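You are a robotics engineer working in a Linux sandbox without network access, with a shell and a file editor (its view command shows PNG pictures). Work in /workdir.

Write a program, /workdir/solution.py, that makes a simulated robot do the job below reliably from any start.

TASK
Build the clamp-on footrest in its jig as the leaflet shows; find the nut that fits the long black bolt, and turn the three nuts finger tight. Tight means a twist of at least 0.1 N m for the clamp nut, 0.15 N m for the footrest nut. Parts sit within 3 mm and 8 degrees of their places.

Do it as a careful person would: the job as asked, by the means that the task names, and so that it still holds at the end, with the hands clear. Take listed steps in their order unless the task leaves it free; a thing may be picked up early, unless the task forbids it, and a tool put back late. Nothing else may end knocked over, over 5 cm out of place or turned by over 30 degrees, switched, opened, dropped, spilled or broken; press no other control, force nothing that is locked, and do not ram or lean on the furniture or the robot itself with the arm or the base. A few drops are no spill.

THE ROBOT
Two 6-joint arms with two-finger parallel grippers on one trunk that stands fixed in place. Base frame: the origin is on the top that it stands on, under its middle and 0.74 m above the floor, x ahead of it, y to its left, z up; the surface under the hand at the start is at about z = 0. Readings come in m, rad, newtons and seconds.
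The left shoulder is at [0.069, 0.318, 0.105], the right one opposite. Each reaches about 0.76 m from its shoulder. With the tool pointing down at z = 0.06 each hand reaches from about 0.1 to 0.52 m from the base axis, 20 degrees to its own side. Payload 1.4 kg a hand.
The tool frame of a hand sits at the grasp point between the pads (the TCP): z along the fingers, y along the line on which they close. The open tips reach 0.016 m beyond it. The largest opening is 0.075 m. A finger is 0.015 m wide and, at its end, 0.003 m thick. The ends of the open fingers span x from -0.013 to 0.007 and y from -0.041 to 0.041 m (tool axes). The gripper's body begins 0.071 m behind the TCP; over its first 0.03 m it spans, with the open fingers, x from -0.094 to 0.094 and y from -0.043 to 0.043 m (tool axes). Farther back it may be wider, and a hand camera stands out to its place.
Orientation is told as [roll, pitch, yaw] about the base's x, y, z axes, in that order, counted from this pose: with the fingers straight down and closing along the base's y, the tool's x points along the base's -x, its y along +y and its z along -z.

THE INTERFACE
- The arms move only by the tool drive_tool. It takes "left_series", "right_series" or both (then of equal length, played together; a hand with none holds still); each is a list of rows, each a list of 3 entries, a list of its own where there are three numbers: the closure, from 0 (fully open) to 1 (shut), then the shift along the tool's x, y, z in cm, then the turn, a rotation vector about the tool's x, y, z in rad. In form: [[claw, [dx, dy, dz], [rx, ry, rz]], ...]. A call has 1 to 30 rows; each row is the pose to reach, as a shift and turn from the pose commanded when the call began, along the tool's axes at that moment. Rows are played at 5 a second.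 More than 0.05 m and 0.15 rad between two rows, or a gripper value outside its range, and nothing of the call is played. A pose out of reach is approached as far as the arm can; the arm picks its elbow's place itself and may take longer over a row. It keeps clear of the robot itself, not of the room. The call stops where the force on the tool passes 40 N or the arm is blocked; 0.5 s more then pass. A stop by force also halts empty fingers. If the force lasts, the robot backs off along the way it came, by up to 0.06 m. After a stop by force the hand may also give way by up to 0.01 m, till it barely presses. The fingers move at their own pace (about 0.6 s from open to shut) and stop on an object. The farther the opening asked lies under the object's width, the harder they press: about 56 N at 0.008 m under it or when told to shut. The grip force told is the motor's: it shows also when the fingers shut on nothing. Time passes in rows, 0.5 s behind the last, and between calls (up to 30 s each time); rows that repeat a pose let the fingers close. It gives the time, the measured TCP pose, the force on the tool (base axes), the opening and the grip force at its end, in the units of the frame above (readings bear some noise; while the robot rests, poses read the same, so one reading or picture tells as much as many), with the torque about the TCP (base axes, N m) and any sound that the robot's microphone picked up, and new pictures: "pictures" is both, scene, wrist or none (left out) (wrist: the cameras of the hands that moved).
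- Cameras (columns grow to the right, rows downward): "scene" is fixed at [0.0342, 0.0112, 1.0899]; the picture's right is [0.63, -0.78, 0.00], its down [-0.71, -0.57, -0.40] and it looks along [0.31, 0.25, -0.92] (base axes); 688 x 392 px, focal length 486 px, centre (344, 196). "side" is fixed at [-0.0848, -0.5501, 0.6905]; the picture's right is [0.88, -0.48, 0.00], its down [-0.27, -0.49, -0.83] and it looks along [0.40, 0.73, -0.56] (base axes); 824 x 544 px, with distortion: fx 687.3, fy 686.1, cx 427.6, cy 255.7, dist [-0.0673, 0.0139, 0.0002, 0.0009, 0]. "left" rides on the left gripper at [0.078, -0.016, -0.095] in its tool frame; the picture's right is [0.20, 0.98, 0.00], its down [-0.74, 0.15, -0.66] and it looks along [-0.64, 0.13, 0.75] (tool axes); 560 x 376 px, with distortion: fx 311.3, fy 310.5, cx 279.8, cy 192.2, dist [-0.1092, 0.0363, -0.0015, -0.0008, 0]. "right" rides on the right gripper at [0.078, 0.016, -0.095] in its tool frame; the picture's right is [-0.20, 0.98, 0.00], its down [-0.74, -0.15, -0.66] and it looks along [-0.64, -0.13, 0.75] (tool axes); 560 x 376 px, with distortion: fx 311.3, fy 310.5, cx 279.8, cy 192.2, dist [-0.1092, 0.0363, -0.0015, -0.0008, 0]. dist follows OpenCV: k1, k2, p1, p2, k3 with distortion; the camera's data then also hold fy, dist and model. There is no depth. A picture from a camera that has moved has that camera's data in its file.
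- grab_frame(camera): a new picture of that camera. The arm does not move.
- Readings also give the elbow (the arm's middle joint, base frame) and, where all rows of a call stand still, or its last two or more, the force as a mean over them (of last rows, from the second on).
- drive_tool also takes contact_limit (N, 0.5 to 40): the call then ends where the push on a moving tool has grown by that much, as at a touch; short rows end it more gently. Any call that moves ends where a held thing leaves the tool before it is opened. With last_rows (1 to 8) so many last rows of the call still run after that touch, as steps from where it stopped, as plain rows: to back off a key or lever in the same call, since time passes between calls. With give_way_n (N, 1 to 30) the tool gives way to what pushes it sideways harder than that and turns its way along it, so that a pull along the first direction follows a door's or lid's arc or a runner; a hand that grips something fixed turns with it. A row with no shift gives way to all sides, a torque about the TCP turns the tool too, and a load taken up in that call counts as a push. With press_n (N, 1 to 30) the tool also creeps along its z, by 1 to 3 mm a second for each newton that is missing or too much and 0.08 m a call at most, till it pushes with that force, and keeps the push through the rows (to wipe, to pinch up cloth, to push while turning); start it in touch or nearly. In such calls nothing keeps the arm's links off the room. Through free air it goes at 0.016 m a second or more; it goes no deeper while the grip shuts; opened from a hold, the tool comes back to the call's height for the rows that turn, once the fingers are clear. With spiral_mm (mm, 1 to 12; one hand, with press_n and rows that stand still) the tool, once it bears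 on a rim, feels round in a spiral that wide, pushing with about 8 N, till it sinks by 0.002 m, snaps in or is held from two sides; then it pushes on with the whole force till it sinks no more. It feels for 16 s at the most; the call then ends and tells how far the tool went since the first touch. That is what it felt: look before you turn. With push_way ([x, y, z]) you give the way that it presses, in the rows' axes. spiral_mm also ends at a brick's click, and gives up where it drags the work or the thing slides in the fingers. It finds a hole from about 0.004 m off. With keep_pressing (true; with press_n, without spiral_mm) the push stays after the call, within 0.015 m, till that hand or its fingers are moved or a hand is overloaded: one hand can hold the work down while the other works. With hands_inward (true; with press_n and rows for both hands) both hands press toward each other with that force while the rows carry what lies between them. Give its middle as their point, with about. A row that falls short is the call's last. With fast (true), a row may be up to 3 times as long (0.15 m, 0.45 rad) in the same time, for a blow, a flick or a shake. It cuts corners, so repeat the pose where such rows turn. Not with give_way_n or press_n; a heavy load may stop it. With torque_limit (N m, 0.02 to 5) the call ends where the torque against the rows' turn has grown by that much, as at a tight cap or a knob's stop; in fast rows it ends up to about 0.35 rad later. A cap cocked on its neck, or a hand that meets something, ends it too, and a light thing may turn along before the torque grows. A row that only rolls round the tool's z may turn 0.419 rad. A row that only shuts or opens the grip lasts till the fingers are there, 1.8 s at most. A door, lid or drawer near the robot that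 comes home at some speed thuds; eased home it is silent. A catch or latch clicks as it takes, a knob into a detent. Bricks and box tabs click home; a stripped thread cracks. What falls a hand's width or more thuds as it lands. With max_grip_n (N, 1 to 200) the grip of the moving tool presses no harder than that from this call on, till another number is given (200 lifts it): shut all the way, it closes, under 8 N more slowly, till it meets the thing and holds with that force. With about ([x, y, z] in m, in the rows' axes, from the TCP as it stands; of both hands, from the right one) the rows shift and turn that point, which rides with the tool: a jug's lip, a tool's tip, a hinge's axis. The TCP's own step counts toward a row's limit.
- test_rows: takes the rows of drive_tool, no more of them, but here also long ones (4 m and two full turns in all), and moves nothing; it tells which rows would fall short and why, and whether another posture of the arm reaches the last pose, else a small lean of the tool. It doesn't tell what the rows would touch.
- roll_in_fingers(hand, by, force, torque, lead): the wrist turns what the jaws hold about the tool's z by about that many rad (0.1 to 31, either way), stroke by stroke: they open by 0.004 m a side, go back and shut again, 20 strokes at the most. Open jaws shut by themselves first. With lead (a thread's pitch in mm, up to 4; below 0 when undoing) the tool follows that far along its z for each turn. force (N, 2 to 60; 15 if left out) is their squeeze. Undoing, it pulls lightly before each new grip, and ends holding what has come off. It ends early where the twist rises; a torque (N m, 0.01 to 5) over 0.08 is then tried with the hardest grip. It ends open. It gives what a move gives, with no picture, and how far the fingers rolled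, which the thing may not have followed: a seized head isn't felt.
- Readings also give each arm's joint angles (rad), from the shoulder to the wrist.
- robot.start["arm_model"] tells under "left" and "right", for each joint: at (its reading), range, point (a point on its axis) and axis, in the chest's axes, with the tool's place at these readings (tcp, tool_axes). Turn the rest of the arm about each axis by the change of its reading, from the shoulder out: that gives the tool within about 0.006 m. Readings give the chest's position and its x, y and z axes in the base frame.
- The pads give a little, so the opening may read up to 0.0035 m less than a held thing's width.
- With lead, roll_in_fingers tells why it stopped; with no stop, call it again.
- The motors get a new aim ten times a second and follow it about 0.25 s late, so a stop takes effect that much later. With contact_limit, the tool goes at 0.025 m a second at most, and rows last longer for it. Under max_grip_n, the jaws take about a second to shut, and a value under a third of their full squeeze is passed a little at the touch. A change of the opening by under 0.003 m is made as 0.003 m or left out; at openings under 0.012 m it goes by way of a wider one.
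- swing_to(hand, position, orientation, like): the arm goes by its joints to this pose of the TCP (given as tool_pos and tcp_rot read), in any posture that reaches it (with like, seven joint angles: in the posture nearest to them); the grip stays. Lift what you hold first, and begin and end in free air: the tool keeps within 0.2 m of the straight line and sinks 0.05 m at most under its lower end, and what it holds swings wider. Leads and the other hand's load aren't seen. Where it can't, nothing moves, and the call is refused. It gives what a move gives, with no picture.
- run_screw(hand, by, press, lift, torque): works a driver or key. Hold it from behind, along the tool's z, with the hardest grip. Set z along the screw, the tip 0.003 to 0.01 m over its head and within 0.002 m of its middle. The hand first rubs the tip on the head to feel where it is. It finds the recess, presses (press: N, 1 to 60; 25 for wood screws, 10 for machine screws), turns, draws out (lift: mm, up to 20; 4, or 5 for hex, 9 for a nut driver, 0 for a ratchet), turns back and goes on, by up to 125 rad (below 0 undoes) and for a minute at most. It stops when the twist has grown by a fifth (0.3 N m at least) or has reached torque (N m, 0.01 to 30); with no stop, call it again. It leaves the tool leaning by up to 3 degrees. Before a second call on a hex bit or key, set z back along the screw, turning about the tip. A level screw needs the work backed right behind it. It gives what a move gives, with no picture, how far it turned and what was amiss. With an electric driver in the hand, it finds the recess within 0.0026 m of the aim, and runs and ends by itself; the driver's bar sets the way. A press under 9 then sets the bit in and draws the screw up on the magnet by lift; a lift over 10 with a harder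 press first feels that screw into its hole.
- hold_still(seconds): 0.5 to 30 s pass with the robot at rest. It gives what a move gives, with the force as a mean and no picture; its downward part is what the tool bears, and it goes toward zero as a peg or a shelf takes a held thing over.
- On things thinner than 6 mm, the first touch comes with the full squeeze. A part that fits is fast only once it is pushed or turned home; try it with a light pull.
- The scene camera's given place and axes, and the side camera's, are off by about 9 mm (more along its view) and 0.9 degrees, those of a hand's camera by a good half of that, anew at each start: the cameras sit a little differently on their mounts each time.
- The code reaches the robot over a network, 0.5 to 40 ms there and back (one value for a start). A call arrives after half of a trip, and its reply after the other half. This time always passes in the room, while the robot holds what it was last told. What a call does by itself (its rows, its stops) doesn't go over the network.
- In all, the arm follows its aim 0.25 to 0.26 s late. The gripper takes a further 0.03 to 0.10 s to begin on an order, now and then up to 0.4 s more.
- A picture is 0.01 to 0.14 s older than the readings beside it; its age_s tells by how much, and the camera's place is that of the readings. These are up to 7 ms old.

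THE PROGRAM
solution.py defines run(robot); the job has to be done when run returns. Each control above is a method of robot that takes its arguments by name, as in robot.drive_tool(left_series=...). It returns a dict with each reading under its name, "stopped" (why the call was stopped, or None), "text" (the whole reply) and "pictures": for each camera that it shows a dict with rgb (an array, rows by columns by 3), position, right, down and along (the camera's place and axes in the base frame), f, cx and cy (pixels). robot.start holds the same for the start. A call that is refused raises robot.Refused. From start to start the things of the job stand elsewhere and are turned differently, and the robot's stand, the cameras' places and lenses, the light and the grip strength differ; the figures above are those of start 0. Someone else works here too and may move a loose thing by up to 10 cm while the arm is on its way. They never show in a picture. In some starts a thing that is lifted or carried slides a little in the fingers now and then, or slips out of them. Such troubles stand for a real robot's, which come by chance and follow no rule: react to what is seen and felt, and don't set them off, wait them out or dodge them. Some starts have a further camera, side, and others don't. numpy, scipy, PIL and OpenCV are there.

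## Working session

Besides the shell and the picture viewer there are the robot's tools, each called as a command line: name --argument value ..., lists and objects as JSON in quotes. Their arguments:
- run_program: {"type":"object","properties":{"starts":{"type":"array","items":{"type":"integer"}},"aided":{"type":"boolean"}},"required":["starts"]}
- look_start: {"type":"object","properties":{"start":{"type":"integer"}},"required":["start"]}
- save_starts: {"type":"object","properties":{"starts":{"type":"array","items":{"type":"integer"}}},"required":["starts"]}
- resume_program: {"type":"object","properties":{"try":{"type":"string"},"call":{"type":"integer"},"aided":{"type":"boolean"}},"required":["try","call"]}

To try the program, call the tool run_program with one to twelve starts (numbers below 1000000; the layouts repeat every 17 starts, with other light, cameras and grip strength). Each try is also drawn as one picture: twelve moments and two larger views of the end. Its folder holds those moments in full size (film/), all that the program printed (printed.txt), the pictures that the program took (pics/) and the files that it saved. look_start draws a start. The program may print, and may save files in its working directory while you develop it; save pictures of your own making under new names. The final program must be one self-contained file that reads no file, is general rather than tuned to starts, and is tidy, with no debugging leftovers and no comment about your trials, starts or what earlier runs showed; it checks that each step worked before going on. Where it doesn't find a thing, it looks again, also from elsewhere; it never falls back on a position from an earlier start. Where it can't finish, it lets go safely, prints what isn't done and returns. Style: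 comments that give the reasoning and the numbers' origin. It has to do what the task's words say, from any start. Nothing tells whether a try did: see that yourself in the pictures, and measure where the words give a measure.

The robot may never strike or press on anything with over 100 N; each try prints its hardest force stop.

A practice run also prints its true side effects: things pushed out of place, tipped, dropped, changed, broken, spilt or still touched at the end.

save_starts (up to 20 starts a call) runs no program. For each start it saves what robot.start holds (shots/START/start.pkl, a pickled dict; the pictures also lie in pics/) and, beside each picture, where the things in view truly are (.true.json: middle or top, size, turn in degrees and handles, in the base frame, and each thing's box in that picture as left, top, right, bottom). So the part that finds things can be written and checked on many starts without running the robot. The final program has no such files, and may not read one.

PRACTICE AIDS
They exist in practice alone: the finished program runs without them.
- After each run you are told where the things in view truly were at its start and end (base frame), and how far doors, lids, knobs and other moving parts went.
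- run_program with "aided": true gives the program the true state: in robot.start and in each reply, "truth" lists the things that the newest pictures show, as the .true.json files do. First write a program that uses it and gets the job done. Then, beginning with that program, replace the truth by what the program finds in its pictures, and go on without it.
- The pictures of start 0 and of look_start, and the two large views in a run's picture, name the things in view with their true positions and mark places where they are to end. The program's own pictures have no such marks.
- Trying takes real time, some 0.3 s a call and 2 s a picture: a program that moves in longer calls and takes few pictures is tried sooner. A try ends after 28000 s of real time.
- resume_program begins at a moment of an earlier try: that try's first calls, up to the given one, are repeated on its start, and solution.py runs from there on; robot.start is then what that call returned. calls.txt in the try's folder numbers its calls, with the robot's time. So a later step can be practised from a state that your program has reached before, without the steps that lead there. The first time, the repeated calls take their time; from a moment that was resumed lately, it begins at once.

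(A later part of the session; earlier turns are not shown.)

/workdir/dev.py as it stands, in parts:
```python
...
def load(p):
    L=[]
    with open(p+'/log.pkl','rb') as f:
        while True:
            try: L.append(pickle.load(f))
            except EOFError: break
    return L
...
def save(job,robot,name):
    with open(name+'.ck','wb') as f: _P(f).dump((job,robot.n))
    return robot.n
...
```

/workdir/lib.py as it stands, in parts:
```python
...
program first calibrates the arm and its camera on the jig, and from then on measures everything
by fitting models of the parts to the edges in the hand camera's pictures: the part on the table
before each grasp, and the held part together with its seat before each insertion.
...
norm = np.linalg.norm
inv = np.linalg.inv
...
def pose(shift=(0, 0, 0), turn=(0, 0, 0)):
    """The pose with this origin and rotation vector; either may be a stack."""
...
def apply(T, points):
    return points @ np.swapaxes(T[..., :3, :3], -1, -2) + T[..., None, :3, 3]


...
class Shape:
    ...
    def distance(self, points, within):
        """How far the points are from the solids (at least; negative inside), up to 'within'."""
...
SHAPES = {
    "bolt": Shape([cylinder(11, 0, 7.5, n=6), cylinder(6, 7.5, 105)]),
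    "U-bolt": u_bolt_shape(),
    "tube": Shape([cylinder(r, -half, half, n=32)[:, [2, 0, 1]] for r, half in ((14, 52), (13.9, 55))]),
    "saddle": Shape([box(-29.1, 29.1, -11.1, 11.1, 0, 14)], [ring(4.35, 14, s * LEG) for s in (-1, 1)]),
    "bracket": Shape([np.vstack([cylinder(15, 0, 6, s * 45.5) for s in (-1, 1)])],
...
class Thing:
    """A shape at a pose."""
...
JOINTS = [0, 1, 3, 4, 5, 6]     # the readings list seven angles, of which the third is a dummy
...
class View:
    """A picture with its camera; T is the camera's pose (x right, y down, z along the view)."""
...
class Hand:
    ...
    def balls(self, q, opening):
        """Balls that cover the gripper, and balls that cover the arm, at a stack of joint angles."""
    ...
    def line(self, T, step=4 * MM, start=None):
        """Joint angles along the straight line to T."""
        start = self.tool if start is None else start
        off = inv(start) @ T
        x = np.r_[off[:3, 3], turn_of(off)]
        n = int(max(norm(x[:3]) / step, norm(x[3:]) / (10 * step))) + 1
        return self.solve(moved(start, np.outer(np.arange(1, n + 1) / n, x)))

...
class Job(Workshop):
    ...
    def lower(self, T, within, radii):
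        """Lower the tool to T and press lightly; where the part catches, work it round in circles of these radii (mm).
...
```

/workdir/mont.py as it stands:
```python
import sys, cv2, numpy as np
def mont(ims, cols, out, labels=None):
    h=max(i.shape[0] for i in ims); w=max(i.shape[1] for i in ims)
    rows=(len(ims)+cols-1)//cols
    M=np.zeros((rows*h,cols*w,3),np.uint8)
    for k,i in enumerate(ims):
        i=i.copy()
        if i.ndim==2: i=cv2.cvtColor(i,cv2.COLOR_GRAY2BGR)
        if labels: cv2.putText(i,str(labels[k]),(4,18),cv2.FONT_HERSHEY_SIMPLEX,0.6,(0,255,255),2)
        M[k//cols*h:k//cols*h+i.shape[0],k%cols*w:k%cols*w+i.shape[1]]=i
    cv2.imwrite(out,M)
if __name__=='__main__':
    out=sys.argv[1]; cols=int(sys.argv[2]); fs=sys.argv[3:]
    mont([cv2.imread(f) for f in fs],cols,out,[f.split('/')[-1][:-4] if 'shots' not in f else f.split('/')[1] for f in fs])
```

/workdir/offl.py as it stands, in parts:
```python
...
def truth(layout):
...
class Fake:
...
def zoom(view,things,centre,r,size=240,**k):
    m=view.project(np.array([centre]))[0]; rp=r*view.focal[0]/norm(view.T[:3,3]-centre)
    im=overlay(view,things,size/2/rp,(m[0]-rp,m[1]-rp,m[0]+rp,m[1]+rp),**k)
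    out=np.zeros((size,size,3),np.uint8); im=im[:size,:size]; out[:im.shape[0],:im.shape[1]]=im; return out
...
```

run_program --starts '[29,30,31,32,33,34,35,36]' --aided true

```text
start 29: the program ran to its end; ended at 1929 s after 1860 calls; force stops 0; side effects: none; picture: runs/018_start29/film.png
truly, at the start (base frame, m): clamp u-bolt middle [0.233, 0.285, 0.033], turned -90.0 degrees; long black footrest bolt middle [0.277, 0.351, 0.053], turned -89.0 degrees; crash bar tube middle [0.231, 0.226, 0.014], turned 94.0 degrees; clamp saddle middle [0.081, 0.172, 0.007], turned -135.0 degrees; footrest bracket middle [0.204, 0.071, 0.01], turned -79.0 degrees; footrest rubber middle [0.347, 0.347, 0.036], turned 85.0 degrees; footrest washer middle [0.398, -0.054, 0.002], turned -90.0 degrees; clamp nut middle [0.321, -0.133, 0.006], turned -18.0 degrees; clamp nut middle [0.406, -0.13, 0.006], turned 10.0 degrees; footrest nut middle [0.447, -0.05, 0.007], turned 163.0 degrees; large bezel middle [0.343, -0.285, 0.007], turned -90.0 degrees; small bezel middle [0.338, -0.203, 0.007], turned -90.0 degrees; speedometer middle [0.25, -0.29, 0.013], turned -90.0 degrees; fuel gauge middle [0.25, -0.211, 0.013], turned -90.0 degrees; warning bulb middle [0.223, -0.366, 0.016], turned -90.0 degrees; warning bulb middle [0.223, -0.408, 0.016], turned -90.0 degrees
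truly, at the end (base frame, m): clamp u-bolt middle [0.348, 0.16, 0.042], turned -90.0 degrees; long black footrest bolt middle [0.348, 0.088, 0.099], turned 150.0 degrees; crash bar tube middle [0.348, 0.16, 0.034], turned 90.0 degrees; clamp saddle middle [0.347, 0.16, 0.049], turned -90.0 degrees; footrest bracket middle [0.204, 0.071, 0.01], turned -79.0 degrees; footrest rubber middle [0.347, 0.347, 0.036], turned 85.0 degrees; footrest washer middle [0.398, -0.054, 0.002], turned -90.0 degrees; clamp nut middle [0.321, -0.133, 0.006], turned -18.0 degrees; clamp nut middle [0.406, -0.13, 0.006], turned 10.0 degrees; footrest nut middle [0.447, -0.05, 0.007], turned 163.0 degrees; leaflet middle [0.617, 0.071, 0.133], turned -93.0 degrees; oversize nut middle [0.313, 0.005, 0.008], turned -50.0 degrees; undersize nut middle [0.313, -0.055, 0.007], turned -70.0 degrees; small bezel middle [0.338, -0.203, 0.007], turned -90.0 degrees; fuel gauge middle [0.25, -0.211, 0.013], turned -90.0 degrees; large bezel middle [0.343, -0.285, 0.007], turned -90.0 degrees
a view is left out: the left arm stopped: out of reach
TROUBLE the bolt does not go down
TROUBLE the bolt does not go down
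TROUBLE the U-bolt does not go down
TROUBLE the jig's edges do not fit
TROUBLE the jig's edges do not fit
TROUBLE the jig's edges do not fit
FAILED step 4 the jig's edges do not fit

start 30: the program ran to its end; ended at 1017 s after 607 calls; force stops 0; side effects: none; picture: runs/018_start30/film.png
truly, at the start (base frame, m): clamp u-bolt middle [0.233, 0.585, 0.033], turned -90.0 degrees; long black footrest bolt middle [0.102, 0.567, 0.053], turned -113.0 degrees; crash bar tube middle [0.147, 0.463, 0.014], turned 15.0 degrees; clamp saddle middle [0.301, 0.663, 0.007], turned 79.0 degrees; footrest bracket middle [0.235, 0.422, 0.013], turned -89.0 degrees; footrest rubber middle [0.436, 0.554, 0.036], turned 122.0 degrees; footrest washer middle [0.438, 0.33, 0.002], turned -117.0 degrees; clamp nut middle [0.418, 0.174, 0.006], turned 45.0 degrees; clamp nut middle [0.447, 0.246, 0.006], turned 163.0 degrees; footrest nut middle [0.116, 0.375, 0.007], turned -175.0 degrees; leaflet middle [0.607, -0.155, 0.133], turned -90.0 degrees; warning bulb middle [0.223, -0.15, 0.016], turned -90.0 degrees; friction plate middle [0.408, -0.535, 0.012], turned -90.0 degrees; warning bulb middle [0.223, -0.108, 0.016], turned -90.0 degrees; warning bulb middle [0.223, -0.066, 0.016], turned -90.0 degrees; large bezel middle [0.343, 0.015, 0.007], turned -90.0 degrees
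truly, at the end (base frame, m): clamp u-bolt middle [0.348, 0.46, 0.042], turned -91.0 degrees; long black footrest bolt middle [0.348, 0.388, 0.099], turned -150.0 degrees; crash bar tube middle [0.347, 0.46, 0.034], turned -90.0 degrees; clamp saddle middle [0.348, 0.46, 0.049], turned 90.0 degrees; footrest bracket middle [0.348, 0.433, 0.059], turned -90.0 degrees; footrest rubber middle [0.349, 0.387, 0.098], turned 139.0 degrees; footrest washer middle [0.347, 0.388, 0.135], turned -124.0 degrees; clamp nut middle [0.348, 0.479, 0.074], turned -27.0 degrees; clamp nut middle [0.348, 0.441, 0.074], turned 76.0 degrees; footrest nut middle [0.116, 0.375, 0.007], turned -175.0 degrees; undersize nut middle [0.313, 0.245, 0.007], turned -70.0 degrees; fuel gauge middle [0.25, 0.089, 0.013], turned -90.0 degrees; small bezel middle [0.338, 0.097, 0.007], turned -90.0 degrees; friction plate middle [0.275, -0.535, 0.012], turned -90.0 degrees; oversize nut middle [0.313, 0.305, 0.008], turned -50.0 degrees; friction plate middle [0.408, -0.535, 0.012], turned -90.0 degrees
bring left footrest nut 0.92 lean 0.30
TROUBLE the left hand has come down on something
bring left footrest nut 2.83 lean 0.20
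TROUBLE the left arm stopped: out of reach
TROUBLE the jig cannot be seen from enough sides
FAILED step 9 the jig cannot be seen from enough sides

start 31: the program ran to its end; ended at 779 s after 347 calls; force stops 0; side effects: fr tube on the floor; picture: runs/018_start31/film.png
truly, at the start (base frame, m): clamp u-bolt middle [0.233, 0.385, 0.033], turned -90.0 degrees; long black footrest bolt middle [0.128, 0.44, 0.053], turned -114.0 degrees; crash bar tube middle [0.279, 0.323, 0.014], turned 96.0 degrees; clamp saddle middle [0.454, 0.169, 0.007], turned 159.0 degrees; footrest bracket middle [0.239, 0.134, 0.008], turned -94.0 degrees; footrest rubber middle [0.333, 0.448, 0.036], turned -110.0 degrees; footrest washer middle [0.382, 0.051, 0.002], turned -86.0 degrees; clamp nut middle [0.115, 0.165, 0.006], turned 88.0 degrees; clamp nut middle [0.314, -0.027, 0.006], turned 33.0 degrees; footrest nut middle [0.448, 0.069, 0.007], turned 66.0 degrees; large bezel middle [0.343, -0.185, 0.007], turned -90.0 degrees; leaflet middle [0.607, -0.355, 0.133], turned -90.0 degrees; speedometer middle [0.25, -0.19, 0.013], turned -90.0 degrees; leaflet middle [0.613, 0.222, 0.133], turned -93.0 degrees; oversize nut middle [0.313, 0.105, 0.008], turned -50.0 degrees; small bezel middle [0.338, -0.103, 0.007], turned -90.0 degrees
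truly, at the end (base frame, m): clamp u-bolt middle [0.347, 0.26, 0.042], turned -90.0 degrees; long black footrest bolt middle [0.348, 0.188, 0.099], turned -88.0 degrees; crash bar tube middle [0.654, 0.882, -0.726], turned 60.0 degrees; clamp saddle middle [0.454, 0.169, 0.007], turned 159.0 degrees; footrest bracket middle [0.239, 0.134, 0.008], turned -94.0 degrees; footrest rubber middle [0.332, 0.448, 0.036], turned -111.0 degrees; footrest washer middle [0.382, 0.051, 0.002], turned -86.0 degrees; clamp nut middle [0.115, 0.165, 0.006], turned 88.0 degrees; clamp nut middle [0.314, -0.027, 0.006], turned 33.0 degrees; footrest nut middle [0.448, 0.069, 0.007], turned 66.0 degrees; speedometer middle [0.25, -0.19, 0.013], turned -90.0 degrees; large bezel middle [0.343, -0.185, 0.007], turned -90.0 degrees; leaflet middle [0.607, -0.355, 0.133], turned -90.0 degrees; fuel gauge middle [0.25, -0.111, 0.013], turned -90.0 degrees; small bezel middle [0.338, -0.103, 0.007], turned -90.0 degrees; friction plate middle [0.275, -0.735, 0.012], turned -90.0 degrees
truly, parts that move: light switch rocker turns from -7 (shut) to 7 (open) degrees: 7 at the start, 7 to 7 on the way, 7 at the end
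a view is left out: the left arm stopped: out of reach
seek tube 0.14 5 [('[362.1,328.8,14.0]', 0.86)]
TROUBLE the left arm stopped: stopped in row 9 (left hand): the held thing left the tool; the commanded pose is now the measured one
TROUBLE dropped at [368.6,261.3,136.5]
seek tube 0.14 5 []
seek tube 0.28 18 []
a view is left out: the left arm stopped: out of reach
seek tube 0.5 35 []
TROUBLE no tube is to be seen
seek tube 0.14 5 []
seek tube 0.28 18 []
seek tube 0.5 36 []
TROUBLE no tube is to be seen
FAILED step 2 no tube is to be seen

start 32: the program ran to its end; ended at 312 s after 125 calls; force stops 0; side effects: none; picture: runs/018_start32/film.png
truly, at the start (base frame, m): clamp u-bolt middle [0.183, 0.235, 0.033], turned -90.0 degrees; long black footrest bolt middle [0.117, 0.254, 0.053], turned -91.0 degrees; crash bar tube middle [0.041, 0.116, 0.014], turned 91.0 degrees; clamp saddle middle [0.501, 0.292, 0.007], turned 163.0 degrees; footrest bracket middle [0.186, 0.072, 0.013], turned -95.0 degrees; footrest rubber middle [0.429, 0.26, 0.036], turned -136.0 degrees; footrest washer middle [0.334, -0.09, 0.002], turned -114.0 degrees; clamp nut middle [0.259, -0.176, 0.006], turned 15.0 degrees; clamp nut middle [0.083, 0.004, 0.006], turned 144.0 degrees; footrest nut middle [0.061, -0.147, 0.007], turned -57.0 degrees; large bezel middle [0.293, -0.335, 0.007], turned -90.0 degrees; small bezel middle [0.288, -0.253, 0.007], turned -90.0 degrees; fuel gauge middle [0.2, -0.261, 0.013], turned -90.0 degrees; speedometer middle [0.2, -0.34, 0.013], turned -90.0 degrees; undersize nut middle [0.263, -0.105, 0.007], turned -70.0 degrees; leaflet middle [0.557, -0.505, 0.133], turned -90.0 degrees
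truly, at the end (base frame, m): clamp u-bolt middle [0.182, 0.236, 0.034], turned -91.0 degrees; long black footrest bolt middle [0.16, 0.232, 0.016], turned -81.0 degrees; crash bar tube middle [0.041, 0.116, 0.014], turned 91.0 degrees; clamp saddle middle [0.501, 0.292, 0.007], turned 163.0 degrees; footrest bracket middle [0.186, 0.072, 0.013], turned -95.0 degrees; footrest rubber middle [0.429, 0.26, 0.036], turned -136.0 degrees; footrest washer middle [0.334, -0.09, 0.002], turned -114.0 degrees; clamp nut middle [0.259, -0.176, 0.006], turned 15.0 degrees; clamp nut middle [0.083, 0.004, 0.006], turned 144.0 degrees; footrest nut middle [0.061, -0.147, 0.007], turned -57.0 degrees; large bezel middle [0.293, -0.335, 0.007], turned -90.0 degrees; speedometer middle [0.2, -0.34, 0.013], turned -90.0 degrees; small bezel middle [0.288, -0.253, 0.007], turned -90.0 degrees; fuel gauge middle [0.2, -0.261, 0.013], turned -90.0 degrees; oversize nut middle [0.263, -0.045, 0.008], turned -50.0 degrees; leaflet middle [0.557, -0.505, 0.133], turned -90.0 degrees
truly, parts that move: door lever turns from 0 (shut) to 40 (open) degrees: -0 at the start, -0 to -0 on the way, -0 at the end
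a view is left out: the left arm stopped: out of reach
seek bolt 0.14 6 [('[162.5,238.2,7.9]', 0.75), ('[134.1,234.5,7.9]', 0.53), ('[41.3,107.4,7.9]', 0.5)]
bring left bolt 0.29 lean 0.40
TROUBLE the left hand has come down on something
bring left bolt 0.29 lean 0.40
TROUBLE the left hand has come down on something
bring left bolt 0.58 lean 0.30
TROUBLE the left hand has come down on something
FAILED step 0 the left hand has come down on something

start 33: the program ran to its end; ended at 1072 s after 557 calls; force stops 1, the hardest at 40 N; side effects: none; picture: runs/018_start33/film.png
truly, at the start (base frame, m): clamp u-bolt middle [0.183, 0.235, 0.033], turned -90.0 degrees; long black footrest bolt middle [0.228, 0.285, 0.053], turned -103.0 degrees; crash bar tube middle [0.014, 0.14, 0.014], turned -125.0 degrees; clamp saddle middle [0.238, 0.226, 0.007], turned 81.0 degrees; footrest bracket middle [0.171, 0.081, 0.013], turned -98.0 degrees; footrest rubber middle [0.379, 0.28, 0.036], turned -165.0 degrees; footrest washer middle [0.344, -0.057, 0.012], turned -94.0 degrees; clamp nut middle [0.203, -0.048, 0.006], turned -63.0 degrees; clamp nut middle [0.398, 0.089, 0.006], turned -125.0 degrees; footrest nut middle [0.396, -0.074, 0.007], turned 104.0 degrees; large bezel middle [0.293, -0.335, 0.007], turned -90.0 degrees; small bezel middle [0.288, -0.253, 0.007], turned -90.0 degrees; leaflet middle [0.547, 0.14, 0.133], turned -85.0 degrees; fuel gauge middle [0.2, -0.261, 0.013], turned -90.0 degrees; speedometer middle [0.2, -0.34, 0.013], turned -90.0 degrees; undersize nut middle [0.263, -0.105, 0.007], turned -70.0 degrees
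truly, at the end (base frame, m): clamp u-bolt middle [0.298, 0.11, 0.042], turned -91.0 degrees; long black footrest bolt middle [0.298, 0.038, 0.099], turned -92.0 degrees; crash bar tube middle [0.298, 0.111, 0.034], turned -90.0 degrees; clamp saddle middle [0.297, 0.111, 0.049], turned 89.0 degrees; footrest bracket middle [0.298, 0.083, 0.059], turned -91.0 degrees; footrest rubber middle [0.298, 0.038, 0.098], turned 150.0 degrees; footrest washer middle [0.298, 0.037, 0.135], turned -179.0 degrees; clamp nut middle [0.298, 0.091, 0.075], turned -6.0 degrees; clamp nut middle [0.298, 0.129, 0.074], turned -85.0 degrees; footrest nut middle [0.298, 0.038, 0.155], turned -27.0 degrees; large bezel middle [0.293, -0.335, 0.007], turned -90.0 degrees; warning bulb middle [0.173, -0.416, 0.016], turned -90.0 degrees; warning bulb middle [0.173, -0.458, 0.016], turned -90.0 degrees; speedometer middle [0.2, -0.34, 0.013], turned -90.0 degrees; small bezel middle [0.288, -0.253, 0.007], turned -90.0 degrees; fuel gauge middle [0.2, -0.261, 0.013], turned -90.0 degrees
a view is left out: the left arm stopped: out of reach
TROUBLE the left arm stopped: stopped in row 2 (left hand): the force on the tool passed its limit at 40 N (the readings are from after the stop); the commanded pose is now the measured one
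DONE

start 34: the program ran to its end; ended at 1032 s after 456 calls; force stops 0; side effects: none; picture: runs/018_start34/film.png
truly, at the start (base frame, m): clamp u-bolt middle [0.233, 0.535, 0.033], turned -90.0 degrees; long black footrest bolt middle [0.169, 0.578, 0.053], turned -84.0 degrees; crash bar tube middle [0.478, 0.577, 0.014], turned 81.0 degrees; clamp saddle middle [0.349, 0.494, 0.007], turned 24.0 degrees; footrest bracket middle [0.251, 0.362, 0.011], turned -84.0 degrees; footrest rubber middle [0.063, 0.438, 0.036], turned 130.0 degrees; footrest washer middle [0.396, 0.224, 0.007], turned -94.0 degrees; clamp nut middle [0.146, 0.361, 0.006], turned -118.0 degrees; clamp nut middle [0.431, 0.28, 0.006], turned 36.0 degrees; footrest nut middle [0.139, 0.217, 0.007], turned -51.0 degrees; leaflet middle [0.607, -0.205, 0.133], turned -90.0 degrees; warning bulb middle [0.223, -0.158, 0.016], turned -90.0 degrees; warning bulb middle [0.223, -0.116, 0.016], turned -90.0 degrees; large bezel middle [0.343, -0.035, 0.007], turned -90.0 degrees; friction plate middle [0.408, -0.585, 0.012], turned -90.0 degrees; speedometer middle [0.25, -0.04, 0.013], turned -90.0 degrees
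truly, at the end (base frame, m): clamp u-bolt middle [0.349, 0.407, 0.042], turned -90.0 degrees; long black footrest bolt middle [0.348, 0.338, 0.099], turned -92.0 degrees; crash bar tube middle [0.347, 0.411, 0.034], turned 90.0 degrees; clamp saddle middle [0.35, 0.382, 0.062], turned 91.0 degrees; footrest bracket middle [0.256, 0.363, 0.015], turned -85.0 degrees; footrest rubber middle [0.063, 0.438, 0.036], turned 130.0 degrees; footrest washer middle [0.396, 0.224, 0.007], turned -94.0 degrees; clamp nut middle [0.146, 0.361, 0.006], turned -118.0 degrees; clamp nut middle [0.431, 0.28, 0.006], turned 36.0 degrees; footrest nut middle [0.139, 0.217, 0.007], turned -51.0 degrees; friction plate middle [0.275, -0.585, 0.012], turned -90.0 degrees; leaflet middle [0.62, 0.304, 0.133], turned -91.0 degrees; friction plate middle [0.408, -0.585, 0.012], turned -90.0 degrees; warning bulb middle [0.223, -0.158, 0.016], turned -90.0 degrees; door lever middle [0.772, 0.861, 0.281], turned to -0.0 degrees (shut 0.0, open 40.0); warning bulb middle [0.223, -0.116, 0.016], turned -90.0 degrees
truly, parts that move: door lever turns from 0 (shut) to 40 (open) degrees: -0 at the start, -0 to -0 on the way, -0 at the end
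a view is left out: the left arm stopped: out of reach
TROUBLE the tube does not go down
TROUBLE not seated saddle 0.15 True 0.0
TROUBLE the jig cannot be seen from enough sides
bring left bracket 0.25 lean 0.10
TROUBLE the fingers missed the bracket 0.0058
seek bracket 0.14 5 [('[269.0,369.0,3.0]', 0.24), ('[347.0,243.4,7.8]', 0.12), ('[346.1,215.9,8.0]', 0.09)]
seek bracket 0.28 17 [('[25.3,444.7,3.0]', 0.31), ('[237.3,555.5,3.0]', 0.29), ('[263.6,367.9,11.1]', 0.27)]
seek bracket 0.5 34 [('[754.6,694.3,9.5]', 0.38), ('[27.0,445.3,3.0]', 0.3), ('[263.6,367.9,11.1]', 0.27)]
TROUBLE no bracket is to be seen
FAILED step 4 no bracket is to be seen

start 35: the program ran to its end; ended at 1057 s after 558 calls; force stops 0; side effects: none; picture: runs/018_start35/film.png
truly, at the start (base frame, m): clamp u-bolt middle [0.233, 0.585, 0.033], turned -90.0 degrees; long black footrest bolt middle [0.11, 0.542, 0.053], turned -129.0 degrees; crash bar tube middle [0.45, 0.552, 0.014], turned -168.0 degrees; clamp saddle middle [0.327, 0.663, 0.007], turned -71.0 degrees; footrest bracket middle [0.233, 0.436, 0.013], turned -88.0 degrees; footrest rubber middle [0.407, 0.654, 0.036], turned 130.0 degrees; footrest washer middle [0.456, 0.351, 0.002], turned -81.0 degrees; clamp nut middle [0.355, 0.2, 0.006], turned 100.0 degrees; clamp nut middle [0.186, 0.241, 0.006], turned 103.0 degrees; footrest nut middle [0.151, 0.398, 0.007], turned -30.0 degrees; leaflet middle [0.607, -0.155, 0.133], turned -90.0 degrees; friction plate middle [0.408, -0.535, 0.012], turned -90.0 degrees; warning bulb middle [0.223, -0.066, 0.016], turned -90.0 degrees; large bezel middle [0.343, 0.015, 0.007], turned -90.0 degrees; speedometer middle [0.25, 0.01, 0.013], turned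 -90.0 degrees; oversize nut middle [0.313, 0.305, 0.008], turned -50.0 degrees
truly, at the end (base frame, m): clamp u-bolt middle [0.348, 0.46, 0.042], turned -90.0 degrees; long black footrest bolt middle [0.348, 0.388, 0.099], turned -155.0 degrees; crash bar tube middle [0.347, 0.46, 0.034], turned -90.0 degrees; clamp saddle middle [0.348, 0.46, 0.049], turned -90.0 degrees; footrest bracket middle [0.348, 0.433, 0.059], turned -91.0 degrees; footrest rubber middle [0.348, 0.388, 0.098], turned 136.0 degrees; footrest washer middle [0.348, 0.387, 0.135], turned -124.0 degrees; clamp nut middle [0.348, 0.479, 0.074], turned -27.0 degrees; clamp nut middle [0.348, 0.441, 0.074], turned 123.0 degrees; footrest nut middle [0.348, 0.388, 0.155], turned -114.0 degrees; undersize nut middle [0.313, 0.245, 0.007], turned -70.0 degrees; fuel gauge middle [0.25, 0.089, 0.013], turned -90.0 degrees; small bezel middle [0.338, 0.097, 0.007], turned -90.0 degrees; friction plate middle [0.275, -0.535, 0.012], turned -90.0 degrees; oversize nut middle [0.313, 0.305, 0.008], turned -50.0 degrees; friction plate middle [0.408, -0.535, 0.012], turned -90.0 degrees
bring left washer 0.00 lean 0.10
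DONE

start 36: the program ran to its end; ended at 1427 s after 720 calls; force stops 0; side effects: none; picture: runs/018_start36/film.png
truly, at the start (base frame, m): clamp u-bolt middle [0.233, 0.285, 0.033], turned -90.0 degrees; long black footrest bolt middle [0.251, 0.389, 0.053], turned -72.0 degrees; crash bar tube middle [0.416, 0.323, 0.014], turned -4.0 degrees; clamp saddle middle [0.466, 0.082, 0.007], turned -88.0 degrees; footrest bracket middle [0.231, 0.045, 0.009], turned -79.0 degrees; footrest rubber middle [0.177, 0.221, 0.036], turned -83.0 degrees; footrest washer middle [0.435, -0.028, 0.002], turned -62.0 degrees; clamp nut middle [0.274, 0.21, 0.006], turned 7.0 degrees; clamp nut middle [0.165, -0.003, 0.006], turned 143.0 degrees; footrest nut middle [0.434, -0.106, 0.007], turned 32.0 degrees; large bezel middle [0.343, -0.285, 0.007], turned -90.0 degrees; small bezel middle [0.338, -0.203, 0.007], turned -90.0 degrees; speedometer middle [0.25, -0.29, 0.013], turned -90.0 degrees; fuel gauge middle [0.25, -0.211, 0.013], turned -90.0 degrees; warning bulb middle [0.223, -0.366, 0.016], turned -90.0 degrees; warning bulb middle [0.223, -0.408, 0.016], turned -90.0 degrees
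truly, at the end (base frame, m): clamp u-bolt middle [0.348, 0.16, 0.042], turned -90.0 degrees; long black footrest bolt middle [0.348, 0.088, 0.099], turned 146.0 degrees; crash bar tube middle [0.349, 0.16, 0.034], turned -90.0 degrees; clamp saddle middle [0.347, 0.16, 0.049], turned -90.0 degrees; footrest bracket middle [0.347, 0.134, 0.059], turned -90.0 degrees; footrest rubber middle [0.347, 0.088, 0.098], turned -121.0 degrees; footrest washer middle [0.347, 0.088, 0.135], turned -89.0 degrees; clamp nut middle [0.348, 0.141, 0.075], turned 75.0 degrees; clamp nut middle [0.348, 0.179, 0.074], turned 153.0 degrees; footrest nut middle [0.348, 0.088, 0.155], turned -73.0 degrees; warning bulb middle [0.223, -0.408, 0.016], turned -90.0 degrees; warning bulb middle [0.223, -0.45, 0.016], turned -90.0 degrees; warning bulb middle [0.223, -0.366, 0.016], turned -90.0 degrees; speedometer middle [0.25, -0.29, 0.013], turned -90.0 degrees; large bezel middle [0.343, -0.285, 0.007], turned -90.0 degrees; oversize nut middle [0.313, 0.005, 0.008], turned -50.0 degrees
TROUBLE the saddle does not go down
TROUBLE the rubber does not go down
TROUBLE something is in the fingers' way at the footrest nut
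DONE
```

```bash
cd /workdir; cat > tr.py <<'E'
from offl import *
N={'clamp u-bolt':'U-bolt','long black footrest bolt':'bolt','crash bar tube':'tube','clamp saddle':'saddle','footrest bracket':'bracket','footrest rubber':'rubber','footrest washer':'washer','clamp nut':'clamp nut','footrest nut':'footrest nut'}
def events(run):
    """(tag, note, picture reply, true centre in the program's frame)"""
    L=dev.load(run); out=[]; jig=None
    for n,k,r in L:
        if n=='note:sight' and k['things']: jig=[T for a,T in k['things'] if a=='jig'][0]; break
    if jig is None: return [],None
    J=truth(int(run.split('start')[1]))[1]+(0,0.0,0); G=jig@inv(pose(J))
    for n,k,r in L:
        if n=='grab_frame': last=r
        if n in('note:sight','note:pre','note:post','note:over'):
            kind,T=k['part']; c=Thing(kind,T).centre
            tr=[(apply(G,np.array([t['centre']]))[0],t) for t in last.get('truth',[]) if N.get(t['name'])==kind]
            t=min(tr,key=lambda p:norm(p[0]-c)) if tr else (np.full(3,np.nan),None)
            out.append((n[5:],k,last,t[0],t[1]))
    return out,G
if __name__=='__main__':
  for run in sorted(glob.glob('runs/'+sys.argv[1]+'*')):
    E,G=events(run); line=''
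    for tag,k,r,c,t in E:
        kind,T=k['part']; e=(Thing(kind,T).centre-c)*1000
        if tag=='over': print(line) if line else 0; line=run[-2:]+' %-5s'%kind[:5]
        if tag=='sight' and k['things']:
            e=(Thing(kind,k['camera']@inv(k['view'])@T).centre-c)*1000
            line+=' %s%.0f,%.0f,%.0f'%('*'*k['slid'],*(np.round(e)+0.))
        elif tag=='sight': line+=' %s|'%('*'*k['slid'])
    print(line[:230])
E
python3 tr.py 018 | cut -c1-150
```

```text
29 bolt  *| -3,3,4 -4,4,3 -3,2,4 -4,2,3 -4,2,3 -3,2,3 -4,2,3 -4,2,3 |
29 bolt  *| *-3,3,-1 -3,3,-1 *-4,4,4 -4,3,3 -5,3,3 -4,3,3 -5,3,3 -5,3,3 |
29 bolt  *| *-2,3,1 -3,2,2 -3,3,1 -3,2,1 -3,2,1
29 U-bol *| 0,1,3 0,2,3 0,1,3 -1,1,4 -1,1,3 -1,1,3 -1,1,3 -1,1,3 |
29 U-bol *| 1,1,-2 1,2,-2 0,1,-1 0,1,-2
29 tube  | 0,2,-1 -1,3,0 -1,1,1 -1,0,0
29 saddl | 2,3,-2 1,1,-1 0,1,-1 0,1,0 -1,1,0 0,1,0
30 bolt  *| 2,1,-3 2,1,-3 0,1,-3 *-1,0,-2 *-1,0,-5 -3,0,-6 -3,0,-5 -3,-1,-5
30 U-bol | 0,0,-1 0,0,-1 -1,1,-1 *0,0,-2
30 tube  | 2,0,1 2,0,0 2,0,1 1,1,0 1,1,1
30 saddl *| 1,0,0 1,1,0 1,0,0 *0,3,-2 0,3,-2
30 brack | 1,1,0 0,0,1 1,0,0 1,0,0 0,0,0 0,1,0 *0,0,1 0,0,0
30 clamp | 1,1,1 1,1,1 1,1,0
30 clamp | 0,0,0 0,0,0 0,0,0
30 rubbe | 0,0,0 0,0,1 *-2,0,1 -2,0,1
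30 washe *| 1,0,-2 1,1,-2 2,1,-1 2,0,-2
30 footr
30 footr
31 bolt  *| *2,2,-2 2,2,-2 2,2,-2 1,2,-2 1,1,-1
31 U-bol *| 1,0,-2 0,0,-1 0,1,-2 0,1,-1 0,1,-2
31 tube  |

33 bolt  | 0,1,0 *-2,3,-2 -1,2,-2 -1,2,-1 -1,3,-1 -1,3,-2
33 U-bol *| 0,1,-2 0,1,-2 1,0,-1 0,1,-2
33 tube  | 0,0,0 0,1,0 -1,1,0 -2,0,0 -1,1,1 -2,1,1
33 saddl | 1,0,0 0,0,-1 1,1,0 0,0,-1
33 brack | *1,2,0 0,1,0 0,1,0 0,1,0 0,1,0 0,1,0 *0,0,0 0,1,0 -1,0,0 -1,1,0
33 clamp
33 clamp | 2,0,-2 2,0,-1 2,0,-2 2,0,-2
33 clamp *| 1,3,-3 1,2,-2 1,2,-1 1,1,-1
33 rubbe | 0,2,2 1,3,0 1,2,0 *-1,5,1 -2,3,2
33 washe | 1,1,0 1,0,-1 0,0,-1 0,0,0 0,0,-1
33 footr | 2,1,-1 *2,1,-2 2,2,-1 1,1,-1 1,1,-1 2,1,-1
34 bolt  | 0,1,-2 0,1,-2 -1,1,-2 0,1,-1 -1,0,-1
34 U-bol | 1,0,-2 0,1,-1 0,1,-1 0,0,-1 0,0,0 0,0,-1
34 tube  *| *11,1,-26 14,2,-24 14,1,-24 14,1,-24 *15,2,-16 12,2,-17 11,2,-17 |
34 tube  | 2,1,0 1,1,1 1,0,2 1,1,1 1,0,1 *-1,0,1
34 saddl | 1,26,-1 0,27,0 0,26,-1 *0,24,-21
34 brack
35 bolt  | *-2,0,1 -2,0,1 -2,0,1 *-2,0,1 -2,0,2
35 U-bol | 1,1,-2 1,1,-1 0,0,-2 0,0,-2 1,1,-1
35 tube  | 2,-1,0 1,1,1 1,0,1 1,0,1 1,1,1
35 saddl *| 2,0,2 0,1,0 0,1,-1 0,1,-1 1,1,0 0,0,0
35 brack | 2,-1,0 2,-1,0 2,-1,0 2,-1,0 *0,1,-1 0,2,-2 0,2,-2 0,0,0 0,0,0
35 clamp | *0,2,-1 0,2,-1 0,2,-2 0,1,-2 0,2,-2
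35 clamp | 0,0,0 0,0,-1 0,0,-1 0,0,-1 0,1,-1
35 rubbe *| -1,-1,-6 -2,0,-6 -1,0,-7 *0,0,1 0,1,0 *0,1,1 -2,0,1 -1,1,1
35 washe | |
35 washe | 0,0,-2 0,0,-2 0,0,-1 0,0,-2
35 footr | *0,1,-1 0,1,-2 0,2,-3 1,2,-2 1,2,-2 0,2,-2
36 bolt  *| -2,1,0 -2,2,0 -2,3,0 -2,2,1 -2,2,0
36 U-bol | 0,1,-1 0,1,-1 0,0,-1 0,0,-1 0,1,-1
36 tube  *| -3,0,1 -1,0,1 -2,0,1 *0,0,0 0,0,1
36 saddl | 0,0,0 0,1,0 0,1,0 -1,1,0 -1,1,0 *0,0,0 *0,0,0 -1,1,0 |
36 saddl | -1,1,0 -1,2,0 0,1,1 -1,2,0
36 brack | 0,-1,-1 0,0,0 0,0,0 -1,0,0 -1,0,0 0,0,0 0,0,0 0,0,0 -1,1,0
36 clamp | -1,-1,1 -1,-1,0 0,-1,0
36 clamp | 1,-1,0 1,0,0 1,0,-1 1,0,0
36 rubbe *| 0,0,0 1,0,-1 -1,0,0 -1,0,0 -1,0,0 0,1,1 |
36 rubbe *| 0,0,0 1,0,0 0,0,0 0,0,0 0,1,0 0,1,0 -1,0,0 -1,0,0
36 washe *| 1,0,-1 2,0,-1 2,0,-1 1,0,-1 2,0,-1 1,0,0
36 footr
36 footr *| 1,0,2 0,0,0 0,0,0 1,0,-1 1,1,-1
```

```bash
cd /workdir; cat > t12.py <<'E'
from tr import *
for run in sorted(glob.glob('runs/018*')):
    E,G=events(run); line=''
    for tag,k,r,c,t in E:
        kind,T=k['part']; cen=SHAPES[kind].centre
        if tag=='over':
            print(line) if line else 0; line=run[-2:]+' %-5s'%kind[:5]; prev=None; over=k
        if tag=='post':
            held=k['held']; R=k['tool'][:3,:3]; y=R[:,1]; x=np.cross(y,(0,0,-1)); x/=norm(x); A=np.array([x,y,(0,0,1)])@R
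            line+=' p%.1f z%.0f'%(np.arcsin(R[:,2]@x),(k['tool']@held@np.r_[cen,1])[2]*1000-c[2]*1000)
        if tag=='sight' and k['things'] and t:
            tool=k['camera']@inv(k['mount']); d=A@(apply(inv(tool),c[None])[0]-apply(held,cen[None])[0])*1000
            if prev is None or norm(d-prev)>1.6: line+=' [%.0f,%.0f,%.0f t%d]'%(*(np.round(d)+0.),t['tilt']); prev=d
    print(line[:200]) if line else 0
E
python3 t12.py | grep '\[' | awk '{printf "%-62s%s", $0, (NR%2?"| ":"\n")}'
```

```text
29 bolt  p-0.2 z-1 [-2,-1,-3 t3] [-2,0,-2 t3]                 | 29 bolt  p-0.2 z-0 [-1,-1,-5 t3]                              
29 bolt  p-0.2 z-0 [-1,-1,-6 t3] [-1,0,-5 t3]                 | 29 U-bol p-0.1 z-0 [0,-1,-1 t6]                               
29 U-bol p-0.1 z-1 [2,-1,-3 t1]                               | 29 tube  p-0.1 z0 [-2,-2,-1 t1] [-2,0,-1 t1]                  
29 saddl p-0.1 z0 [3,-2,3 t1] [2,-1,2 t1]                     | 30 bolt  p-0.1 z-0 [4,0,-25 t1]                               
30 U-bol p-0.1 z1 [1,0,2 t1]                                  | 30 tube  p-0.1 z0 [2,0,1 t2]                                  
30 saddl p-0.1 z0 [1,1,3 t1]                                  | 30 brack p-0.4 z-0 [2,1,0 t1]                                 
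30 clamp p-0.1 z-0 [0,1,-2 t1]                                | 30 clamp p-0.1 z-0 [-1,-1,-2 t1]                              
30 rubbe p-0.3 z-0 [2,1,1 t0] [1,-1,1 t3]                     | 30 washe p-0.3 z-1 [-3,0,0 t1]                                
31 bolt  p-0.1 z-0 [1,-1,-2 t0]                               | 31 U-bol p-0.1 z-0 [0,-1,0 t0]                                
33 bolt  p-0.2 z-0 [0,0,-1 t1]                                | 33 U-bol p-0.1 z-1 [-1,-1,0 t0]                               
33 tube  p0.0 z0 [0,-1,2 t0]                                  | 33 saddl p-0.1 z0 [0,0,0 t0]                                  
33 brack p-0.5 z0 [-1,-1,-1 t0] [1,0,-1 t0]                   | 33 clamp p-0.4 z-0 [1,-1,2 t1]                                
33 clamp p-0.1 z-1 [2,-2,0 t1] [1,-1,-2 t2]                   | 33 rubbe p-0.4 z0 [0,-1,-2 t2] [-1,-3,-1 t1] [-1,0,-2 t2]     
33 washe p-0.4 z-1 [-1,-1,1 t2] [0,0,2 t0]                    | 33 footr p-0.5 z-0 [2,-2,1 t2]                                
34 bolt  p-0.1 z-1 [1,-1,3 t2]                                | 34 U-bol p-0.1 z-0 [1,0,2 t2]                                 
34 tube  p-0.5 z0 [3,0,0 t21]                                 | 34 tube  p-0.0 z-0 [3,-1,2 t19]                               
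34 saddl p-0.1 z-0 [27,1,1 t1]                                | 35 bolt  p-0.1 z-0 [0,-1,0 t0]                                
35 U-bol p-0.1 z-0 [0,-1,2 t1]                                | 35 tube  p-0.0 z0 [2,1,1 t2]                                  
35 saddl p-0.1 z-0 [-1,2,2 t1] [1,0,4 t1]                     | 35 brack p-0.4 z0 [2,2,1 t1] [4,1,4 t4] [2,0,2 t0]            
35 clamp p-0.1 z-0 [0,1,1 t1]                                 | 35 clamp p-0.1 z-1 [0,0,0 t0]                                 
35 rubbe p-0.3 z0 [0,0,4 t2]                                  | 35 washe p0.4 z-0 [2,0,1 t1]                                  
35 footr p-0.2 z0 [0,-1,2 t1] [0,-1,3 t2]                     | 36 bolt  p-0.2 z-0 [1,0,2 t3]                                 
36 U-bol p-0.1 z-0 [-2,0,2 t1]                                | 36 tube  p-0.1 z0 [0,0,1 t3] [2,0,1 t1]                       
36 saddl p-0.3 z0 [1,0,1 t1]                                  | 36 saddl p-0.3 z0 [-1,1,1 t0]                                 
36 brack p-0.5 z-0 [0,1,2 t1] [-1,1,1 t0]                     | 36 clamp p-0.2 z-0 [-4,0,1 t1]                                
36 clamp p-0.1 z-2 [-2,1,2 t1]                                | 36 rubbe p-0.4 z0 [1,0,3 t1]                                  
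36 rubbe p-0.4 z0 [1,0,3 t0]                                  | 36 washe p-0.4 z-0 [1,0,1 t2]                                 
36 footr p-0.6 z0 [4,0,0 t1] [3,0,2 t1]                       | 
```

```bash
cd /workdir; cat > t13.py <<'E'
from tr import *
def pic(e,rad,size=240):
    tag,k,r,c,t=e; v=View(next(iter(r['pictures'].values()))); v.T=k['view']; kind,T=k['part']; th=Thing(kind,T)
    im=zoom(v,[th],th.centre,rad,size).copy(); cv2.putText(im,tag,(3,14),0,0.5,(255,255,255)); return im
def grasp(run,kind,n):
    E,G=events('runs/'+run); i=[i for i,e in enumerate(E) if e[0]=='over' and e[1]['part'][0]==kind][n]; return E[i:]
if __name__=='__main__':
    ims=[]
    for run,kind,n,rad in eval(sys.argv[1]):
        E=grasp(run,kind,n)[:5]; ims+=[pic(e,rad) for e in E]; print([(mm:=np.round(e[3]*1000).tolist(),e[4] and (e[4]['yaw'],e[4]['tilt'])) for e in E])
    save(ims,5)
E
python3 t13.py "[('018_start34','saddle',0,.05),('018_start34','tube',0,.07),('018_start29','bolt',1,.07)]"
```

```text
[([322.0, 489.0, 7.0], (24.0, 0)), ([322.0, 489.0, 7.0], (24.0, 0)), ([322.0, 488.0, 7.0], (23.0, 0)), ([321.0, 488.0, 38.0], (23.0, 1)), ([348.0, 386.0, 90.0], (89.0, 1))]
[([481.0, 578.0, 14.0], (81.0, 0)), ([481.0, 578.0, 14.0], (81.0, 0)), ([480.0, 578.0, 14.0], (80.0, 1)), ([477.0, 575.0, 40.0], (80.0, 2)), ([333.0, 409.0, 108.0], (90.0, 21))]
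[([284.0, 352.0, 53.0], (-91.0, 0)), ([284.0, 352.0, 53.0], (-91.0, 0)), ([284.0, 352.0, 53.0], (-91.0, 0)), ([282.0, 351.0, 84.0], (-91.0, 0)), ([345.0, 83.0, 112.0], (151.0, 3))]
```

View /workdir/v/a.png

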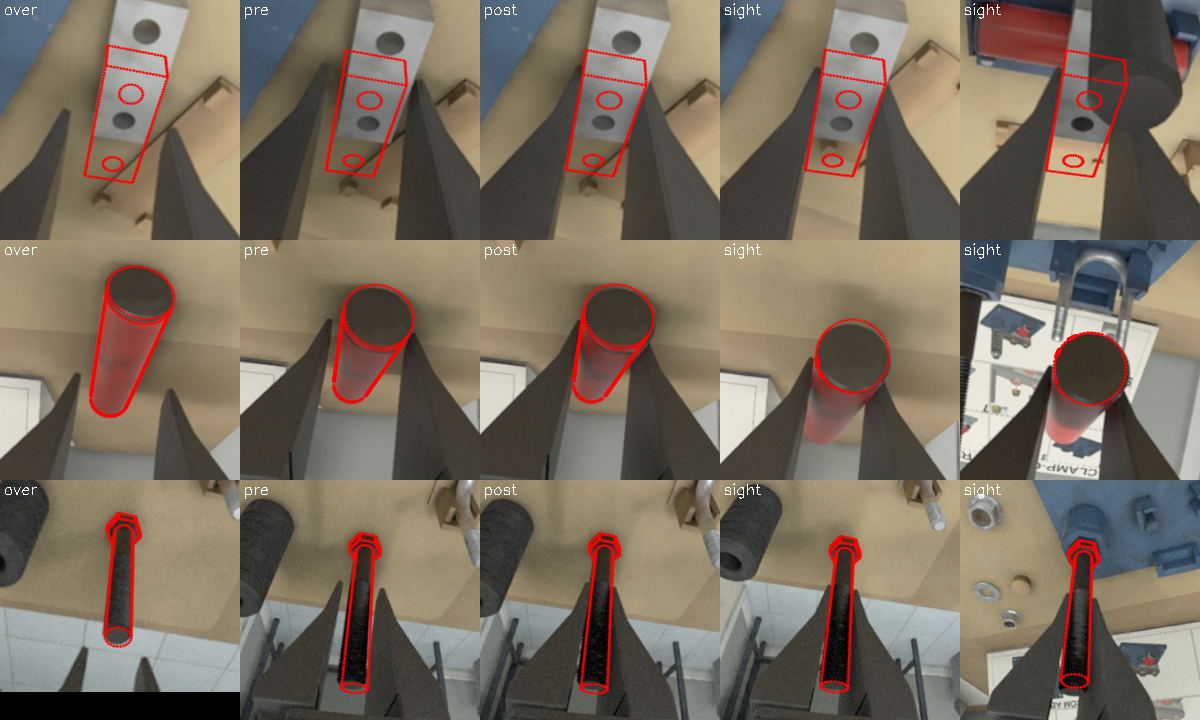

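```bash
cd /workdir; cat > t14.py <<'E'
from tr import *
L=dev.load('runs/018_start32'); last=None
for i,(n,k,r) in enumerate(L[:90]):
    t=[(t['centre'],t['tilt']) for t in r.get('truth',[]) if 'long black' in t['name']]
    if t and t!=last: print(i,n,t); last=t
    if n=='swing_to' or any('reach' in x for x in r): print(i,n,r['left_tool_pos'],r['left_joint angles'],[ (x,r[x]) for x in r if 'reach' in x])
    if 'sound' in r['text'].lower() if 'text' in r else 0: print(i,[x for x in r['text'].split('\n') if 'ound' in x])
L=dev.load('runs/018_start33')
for i,(n,k,r) in enumerate(L):
    if r.get('stopped'):
        for n,k,r in L[i-6:i+1]:
            if n=='drive_tool': print(len(k['left_series']),k['left_series'][-1][0],r['left_tool_pos'],r['left_force'],r['left_width'])
            else: print(n)
L=dev.load('runs/018_start32')
for i,(n,k,r) in enumerate(L):
    if n=='drive_tool' and r['left_force'][2]>9: print(i,r['left_tool_pos'],r['left_force'],r['left_joint angles'])
E
python3 t14.py | cut -c1-260; grep -A2 "saddle 3" runs/018_start34/notes.txt | head -4; grep -c "view is left out" runs/018*/printed.txt | tr '\n' ' '
```

```text
0 start [([0.117, 0.254, 0.053], 0)]
1 swing_to [0.3983, 0.294, 0.1291] [0.01, 0.447, 0.0, 1.262, 1.443, 1.559, 0.012] []
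4 swing_to [0.3983, 0.294, 0.1291] [0.01, 0.447, 0.0, 1.262, 1.443, 1.559, 0.012] []
38 drive_tool [0.0791, 0.1357, 0.1518] [0.6, -0.707, 0.0, 2.367, 1.417, 1.016, 1.531] [('left hand out of reach, approached as far as the arm can', "row 10 (row 10: the arm would meet the robot's body; short by 0.004 m and 0.07 rad)")]
39 swing_to [0.0794, 0.1355, 0.1517] [0.599, -0.705, 0.0, 2.367, 1.417, 1.016, 1.532] []
52 drive_tool [([0.118, 0.253, 0.053], 1)]
53 drive_tool [([0.165, 0.236, 0.018], 80)]
6 0.6946666666666667 [0.2123, -0.0359, 0.0248] [-0.9, 0.5, 1.2] 0.0229
7 0.6946666666666667 [0.214, -0.037, 0.0186] [-0.2, 0.1, 2.4] 0.0229
3 0.6946666666666667 [0.2125, -0.0373, 0.0172] [-0.1, -0.1, 2.2] 0.0229
3 0.6946666666666667 [0.2128, -0.0362, 0.0162] [1.7, -1.8, 0.5] 0.0229
grab_frame
note:pre
2 1.0 [0.2146, -0.0375, 0.0202] [-1.4, 0.8, -0.1] 0.0136
90 [0.18, 0.2183, 0.0711] [4.4, -4.8, 17.3] [0.223, 0.054, 0.0, 2.168, 1.326, 1.33, 0.318]
105 [0.178, 0.2281, 0.0453] [6.1, -3.5, 21.7] [0.257, 0.089, 0.0, 2.229, 1.227, 1.4, 0.274]
106 [0.178, 0.2281, 0.0453] [6.1, -3.6, 20.3] [0.257, 0.089, 0.0, 2.229, 1.227, 1.4, 0.274]
125 [0.1922, 0.2384, 0.0465] [4.3, -0.3, 21.2] [0.232, 0.052, 0.0, 2.215, 1.206, 1.464, 0.283]
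126 [0.1922, 0.2384, 0.0465] [4.8, -0.5, 22.1] [0.232, 0.052, 0.0, 2.215, 1.206, 1.464, 0.283]
inspect saddle 3 [0.78] saddle [351.2,497.7,-0.0] 0.0
saddle plan 0.06 pitch -0.1 [-21.3,0.0,21.0]
 over 0.29 [-5.0,2.5,0.0]
runs/018_start29/printed.txt:1 runs/018_start30/printed.txt:0 runs/018_start31/printed.txt:2 runs/018_start32/printed.txt:1 runs/018_start33/printed.txt:1 runs/018_start34/printed.txt:1 runs/018_start35/printed.txt:0 runs/018_start36/printed.txt:0 
```

```bash
cd /workdir; python3 - <<'E'
from tr import *
L=dev.load('runs/018_start32'); R=Fake(L[0][2]); job=Job(R); h=job.hands[0]
for i in range(48,55):
    n,k,r=L[i]; print(i,n,len(k.get('left_series',[])),r.get('left_tool_pos'),r.get('left_joint angles'),r.get('left_force'))
qs=[np.array(L[i][2]['left_joint angles'])[JOINTS] for i in (50,52,53)]
b=Thing('bolt',pose((.117,.254,0)))
for a,c in zip(qs,qs[1:]):
    q=np.linspace(a,c,8); g,rad,arm,th=h.balls(q,.075)
    print(np.round([(b.shape.distance(apply(inv(b.T),x),.1)-rad).min()*1000 for x in g]),np.round([(b.shape.distance(apply(inv(b.T),x),.1)-th).min()*1000 for x in arm]))
print(h.arm.points)
E
ls runs/018_start32/film
```

```text
48 drive_tool 15 [0.155, 0.4547, 0.1645] [-1.56, -0.656, 0.0, 2.217, 1.286, 1.244, 1.312] [1.1, 0.7, 2.1]
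49 grab_frame 0 None None None
50 drive_tool 25 [0.4232, 0.441, 0.168] [-0.682, 0.408, 0.0, 1.337, 1.23, 0.913, 0.536] [-4.1, -3.7, -2.0]
51 grab_frame 0 None None None
52 drive_tool 30 [0.3527, -0.0713, 0.3089] [0.578, 0.642, 0.0, 0.606, 1.304, 0.644, 0.754] [-2.8, 1.0, -1.8]
53 drive_tool 17 [0.3154, -0.1236, 0.171] [0.73, 0.796, 0.0, 0.838, 1.211, 0.716, 0.749] [1.0, 0.3, 2.2]
54 grab_frame 0 None None None
[66. 66. 66. 66. 66. 66. 66. 66.] [ 24.  20.  14.   7.  -0.  -7. -11. -12.]
[66. 66. 66. 66. 66. 66. 66. 66.] [-12. -12. -13. -14. -14. -15. -15. -16.]
[[0.06 0.3  0.06]
 [0.08 0.3  0.1 ]
 [0.08 0.3  0.37]
 [0.02 0.3  0.61]
 [0.02 0.3  0.69]
 [0.02 0.3  0.69]]
00_0s.png
01_15s.png
02_36s.png
03_57s.png
04_77s.png
05_97s.png
06_110s.png
07_136s.png
08_198s.png
09_234s.png
10_278s.png
11_312s.png
```

```bash
cd /workdir; python3 - <<'E'
import cv2,glob,numpy as np
f=sorted(glob.glob('runs/018_start32/film/*'))
ims=[cv2.imread(x) for x in f[:6]]; print(ims[0].shape)
H,W=ims[0].shape[:2]
cv2.imwrite('v/a.png',np.vstack([np.hstack([cv2.resize(i[int(H*.25):int(H*.95),int(W*.1):int(W*.55)],(400,330)) for i in ims[k:k+3]]) for k in (0,3)]))
E
```

```text
(400, 640, 3)
```

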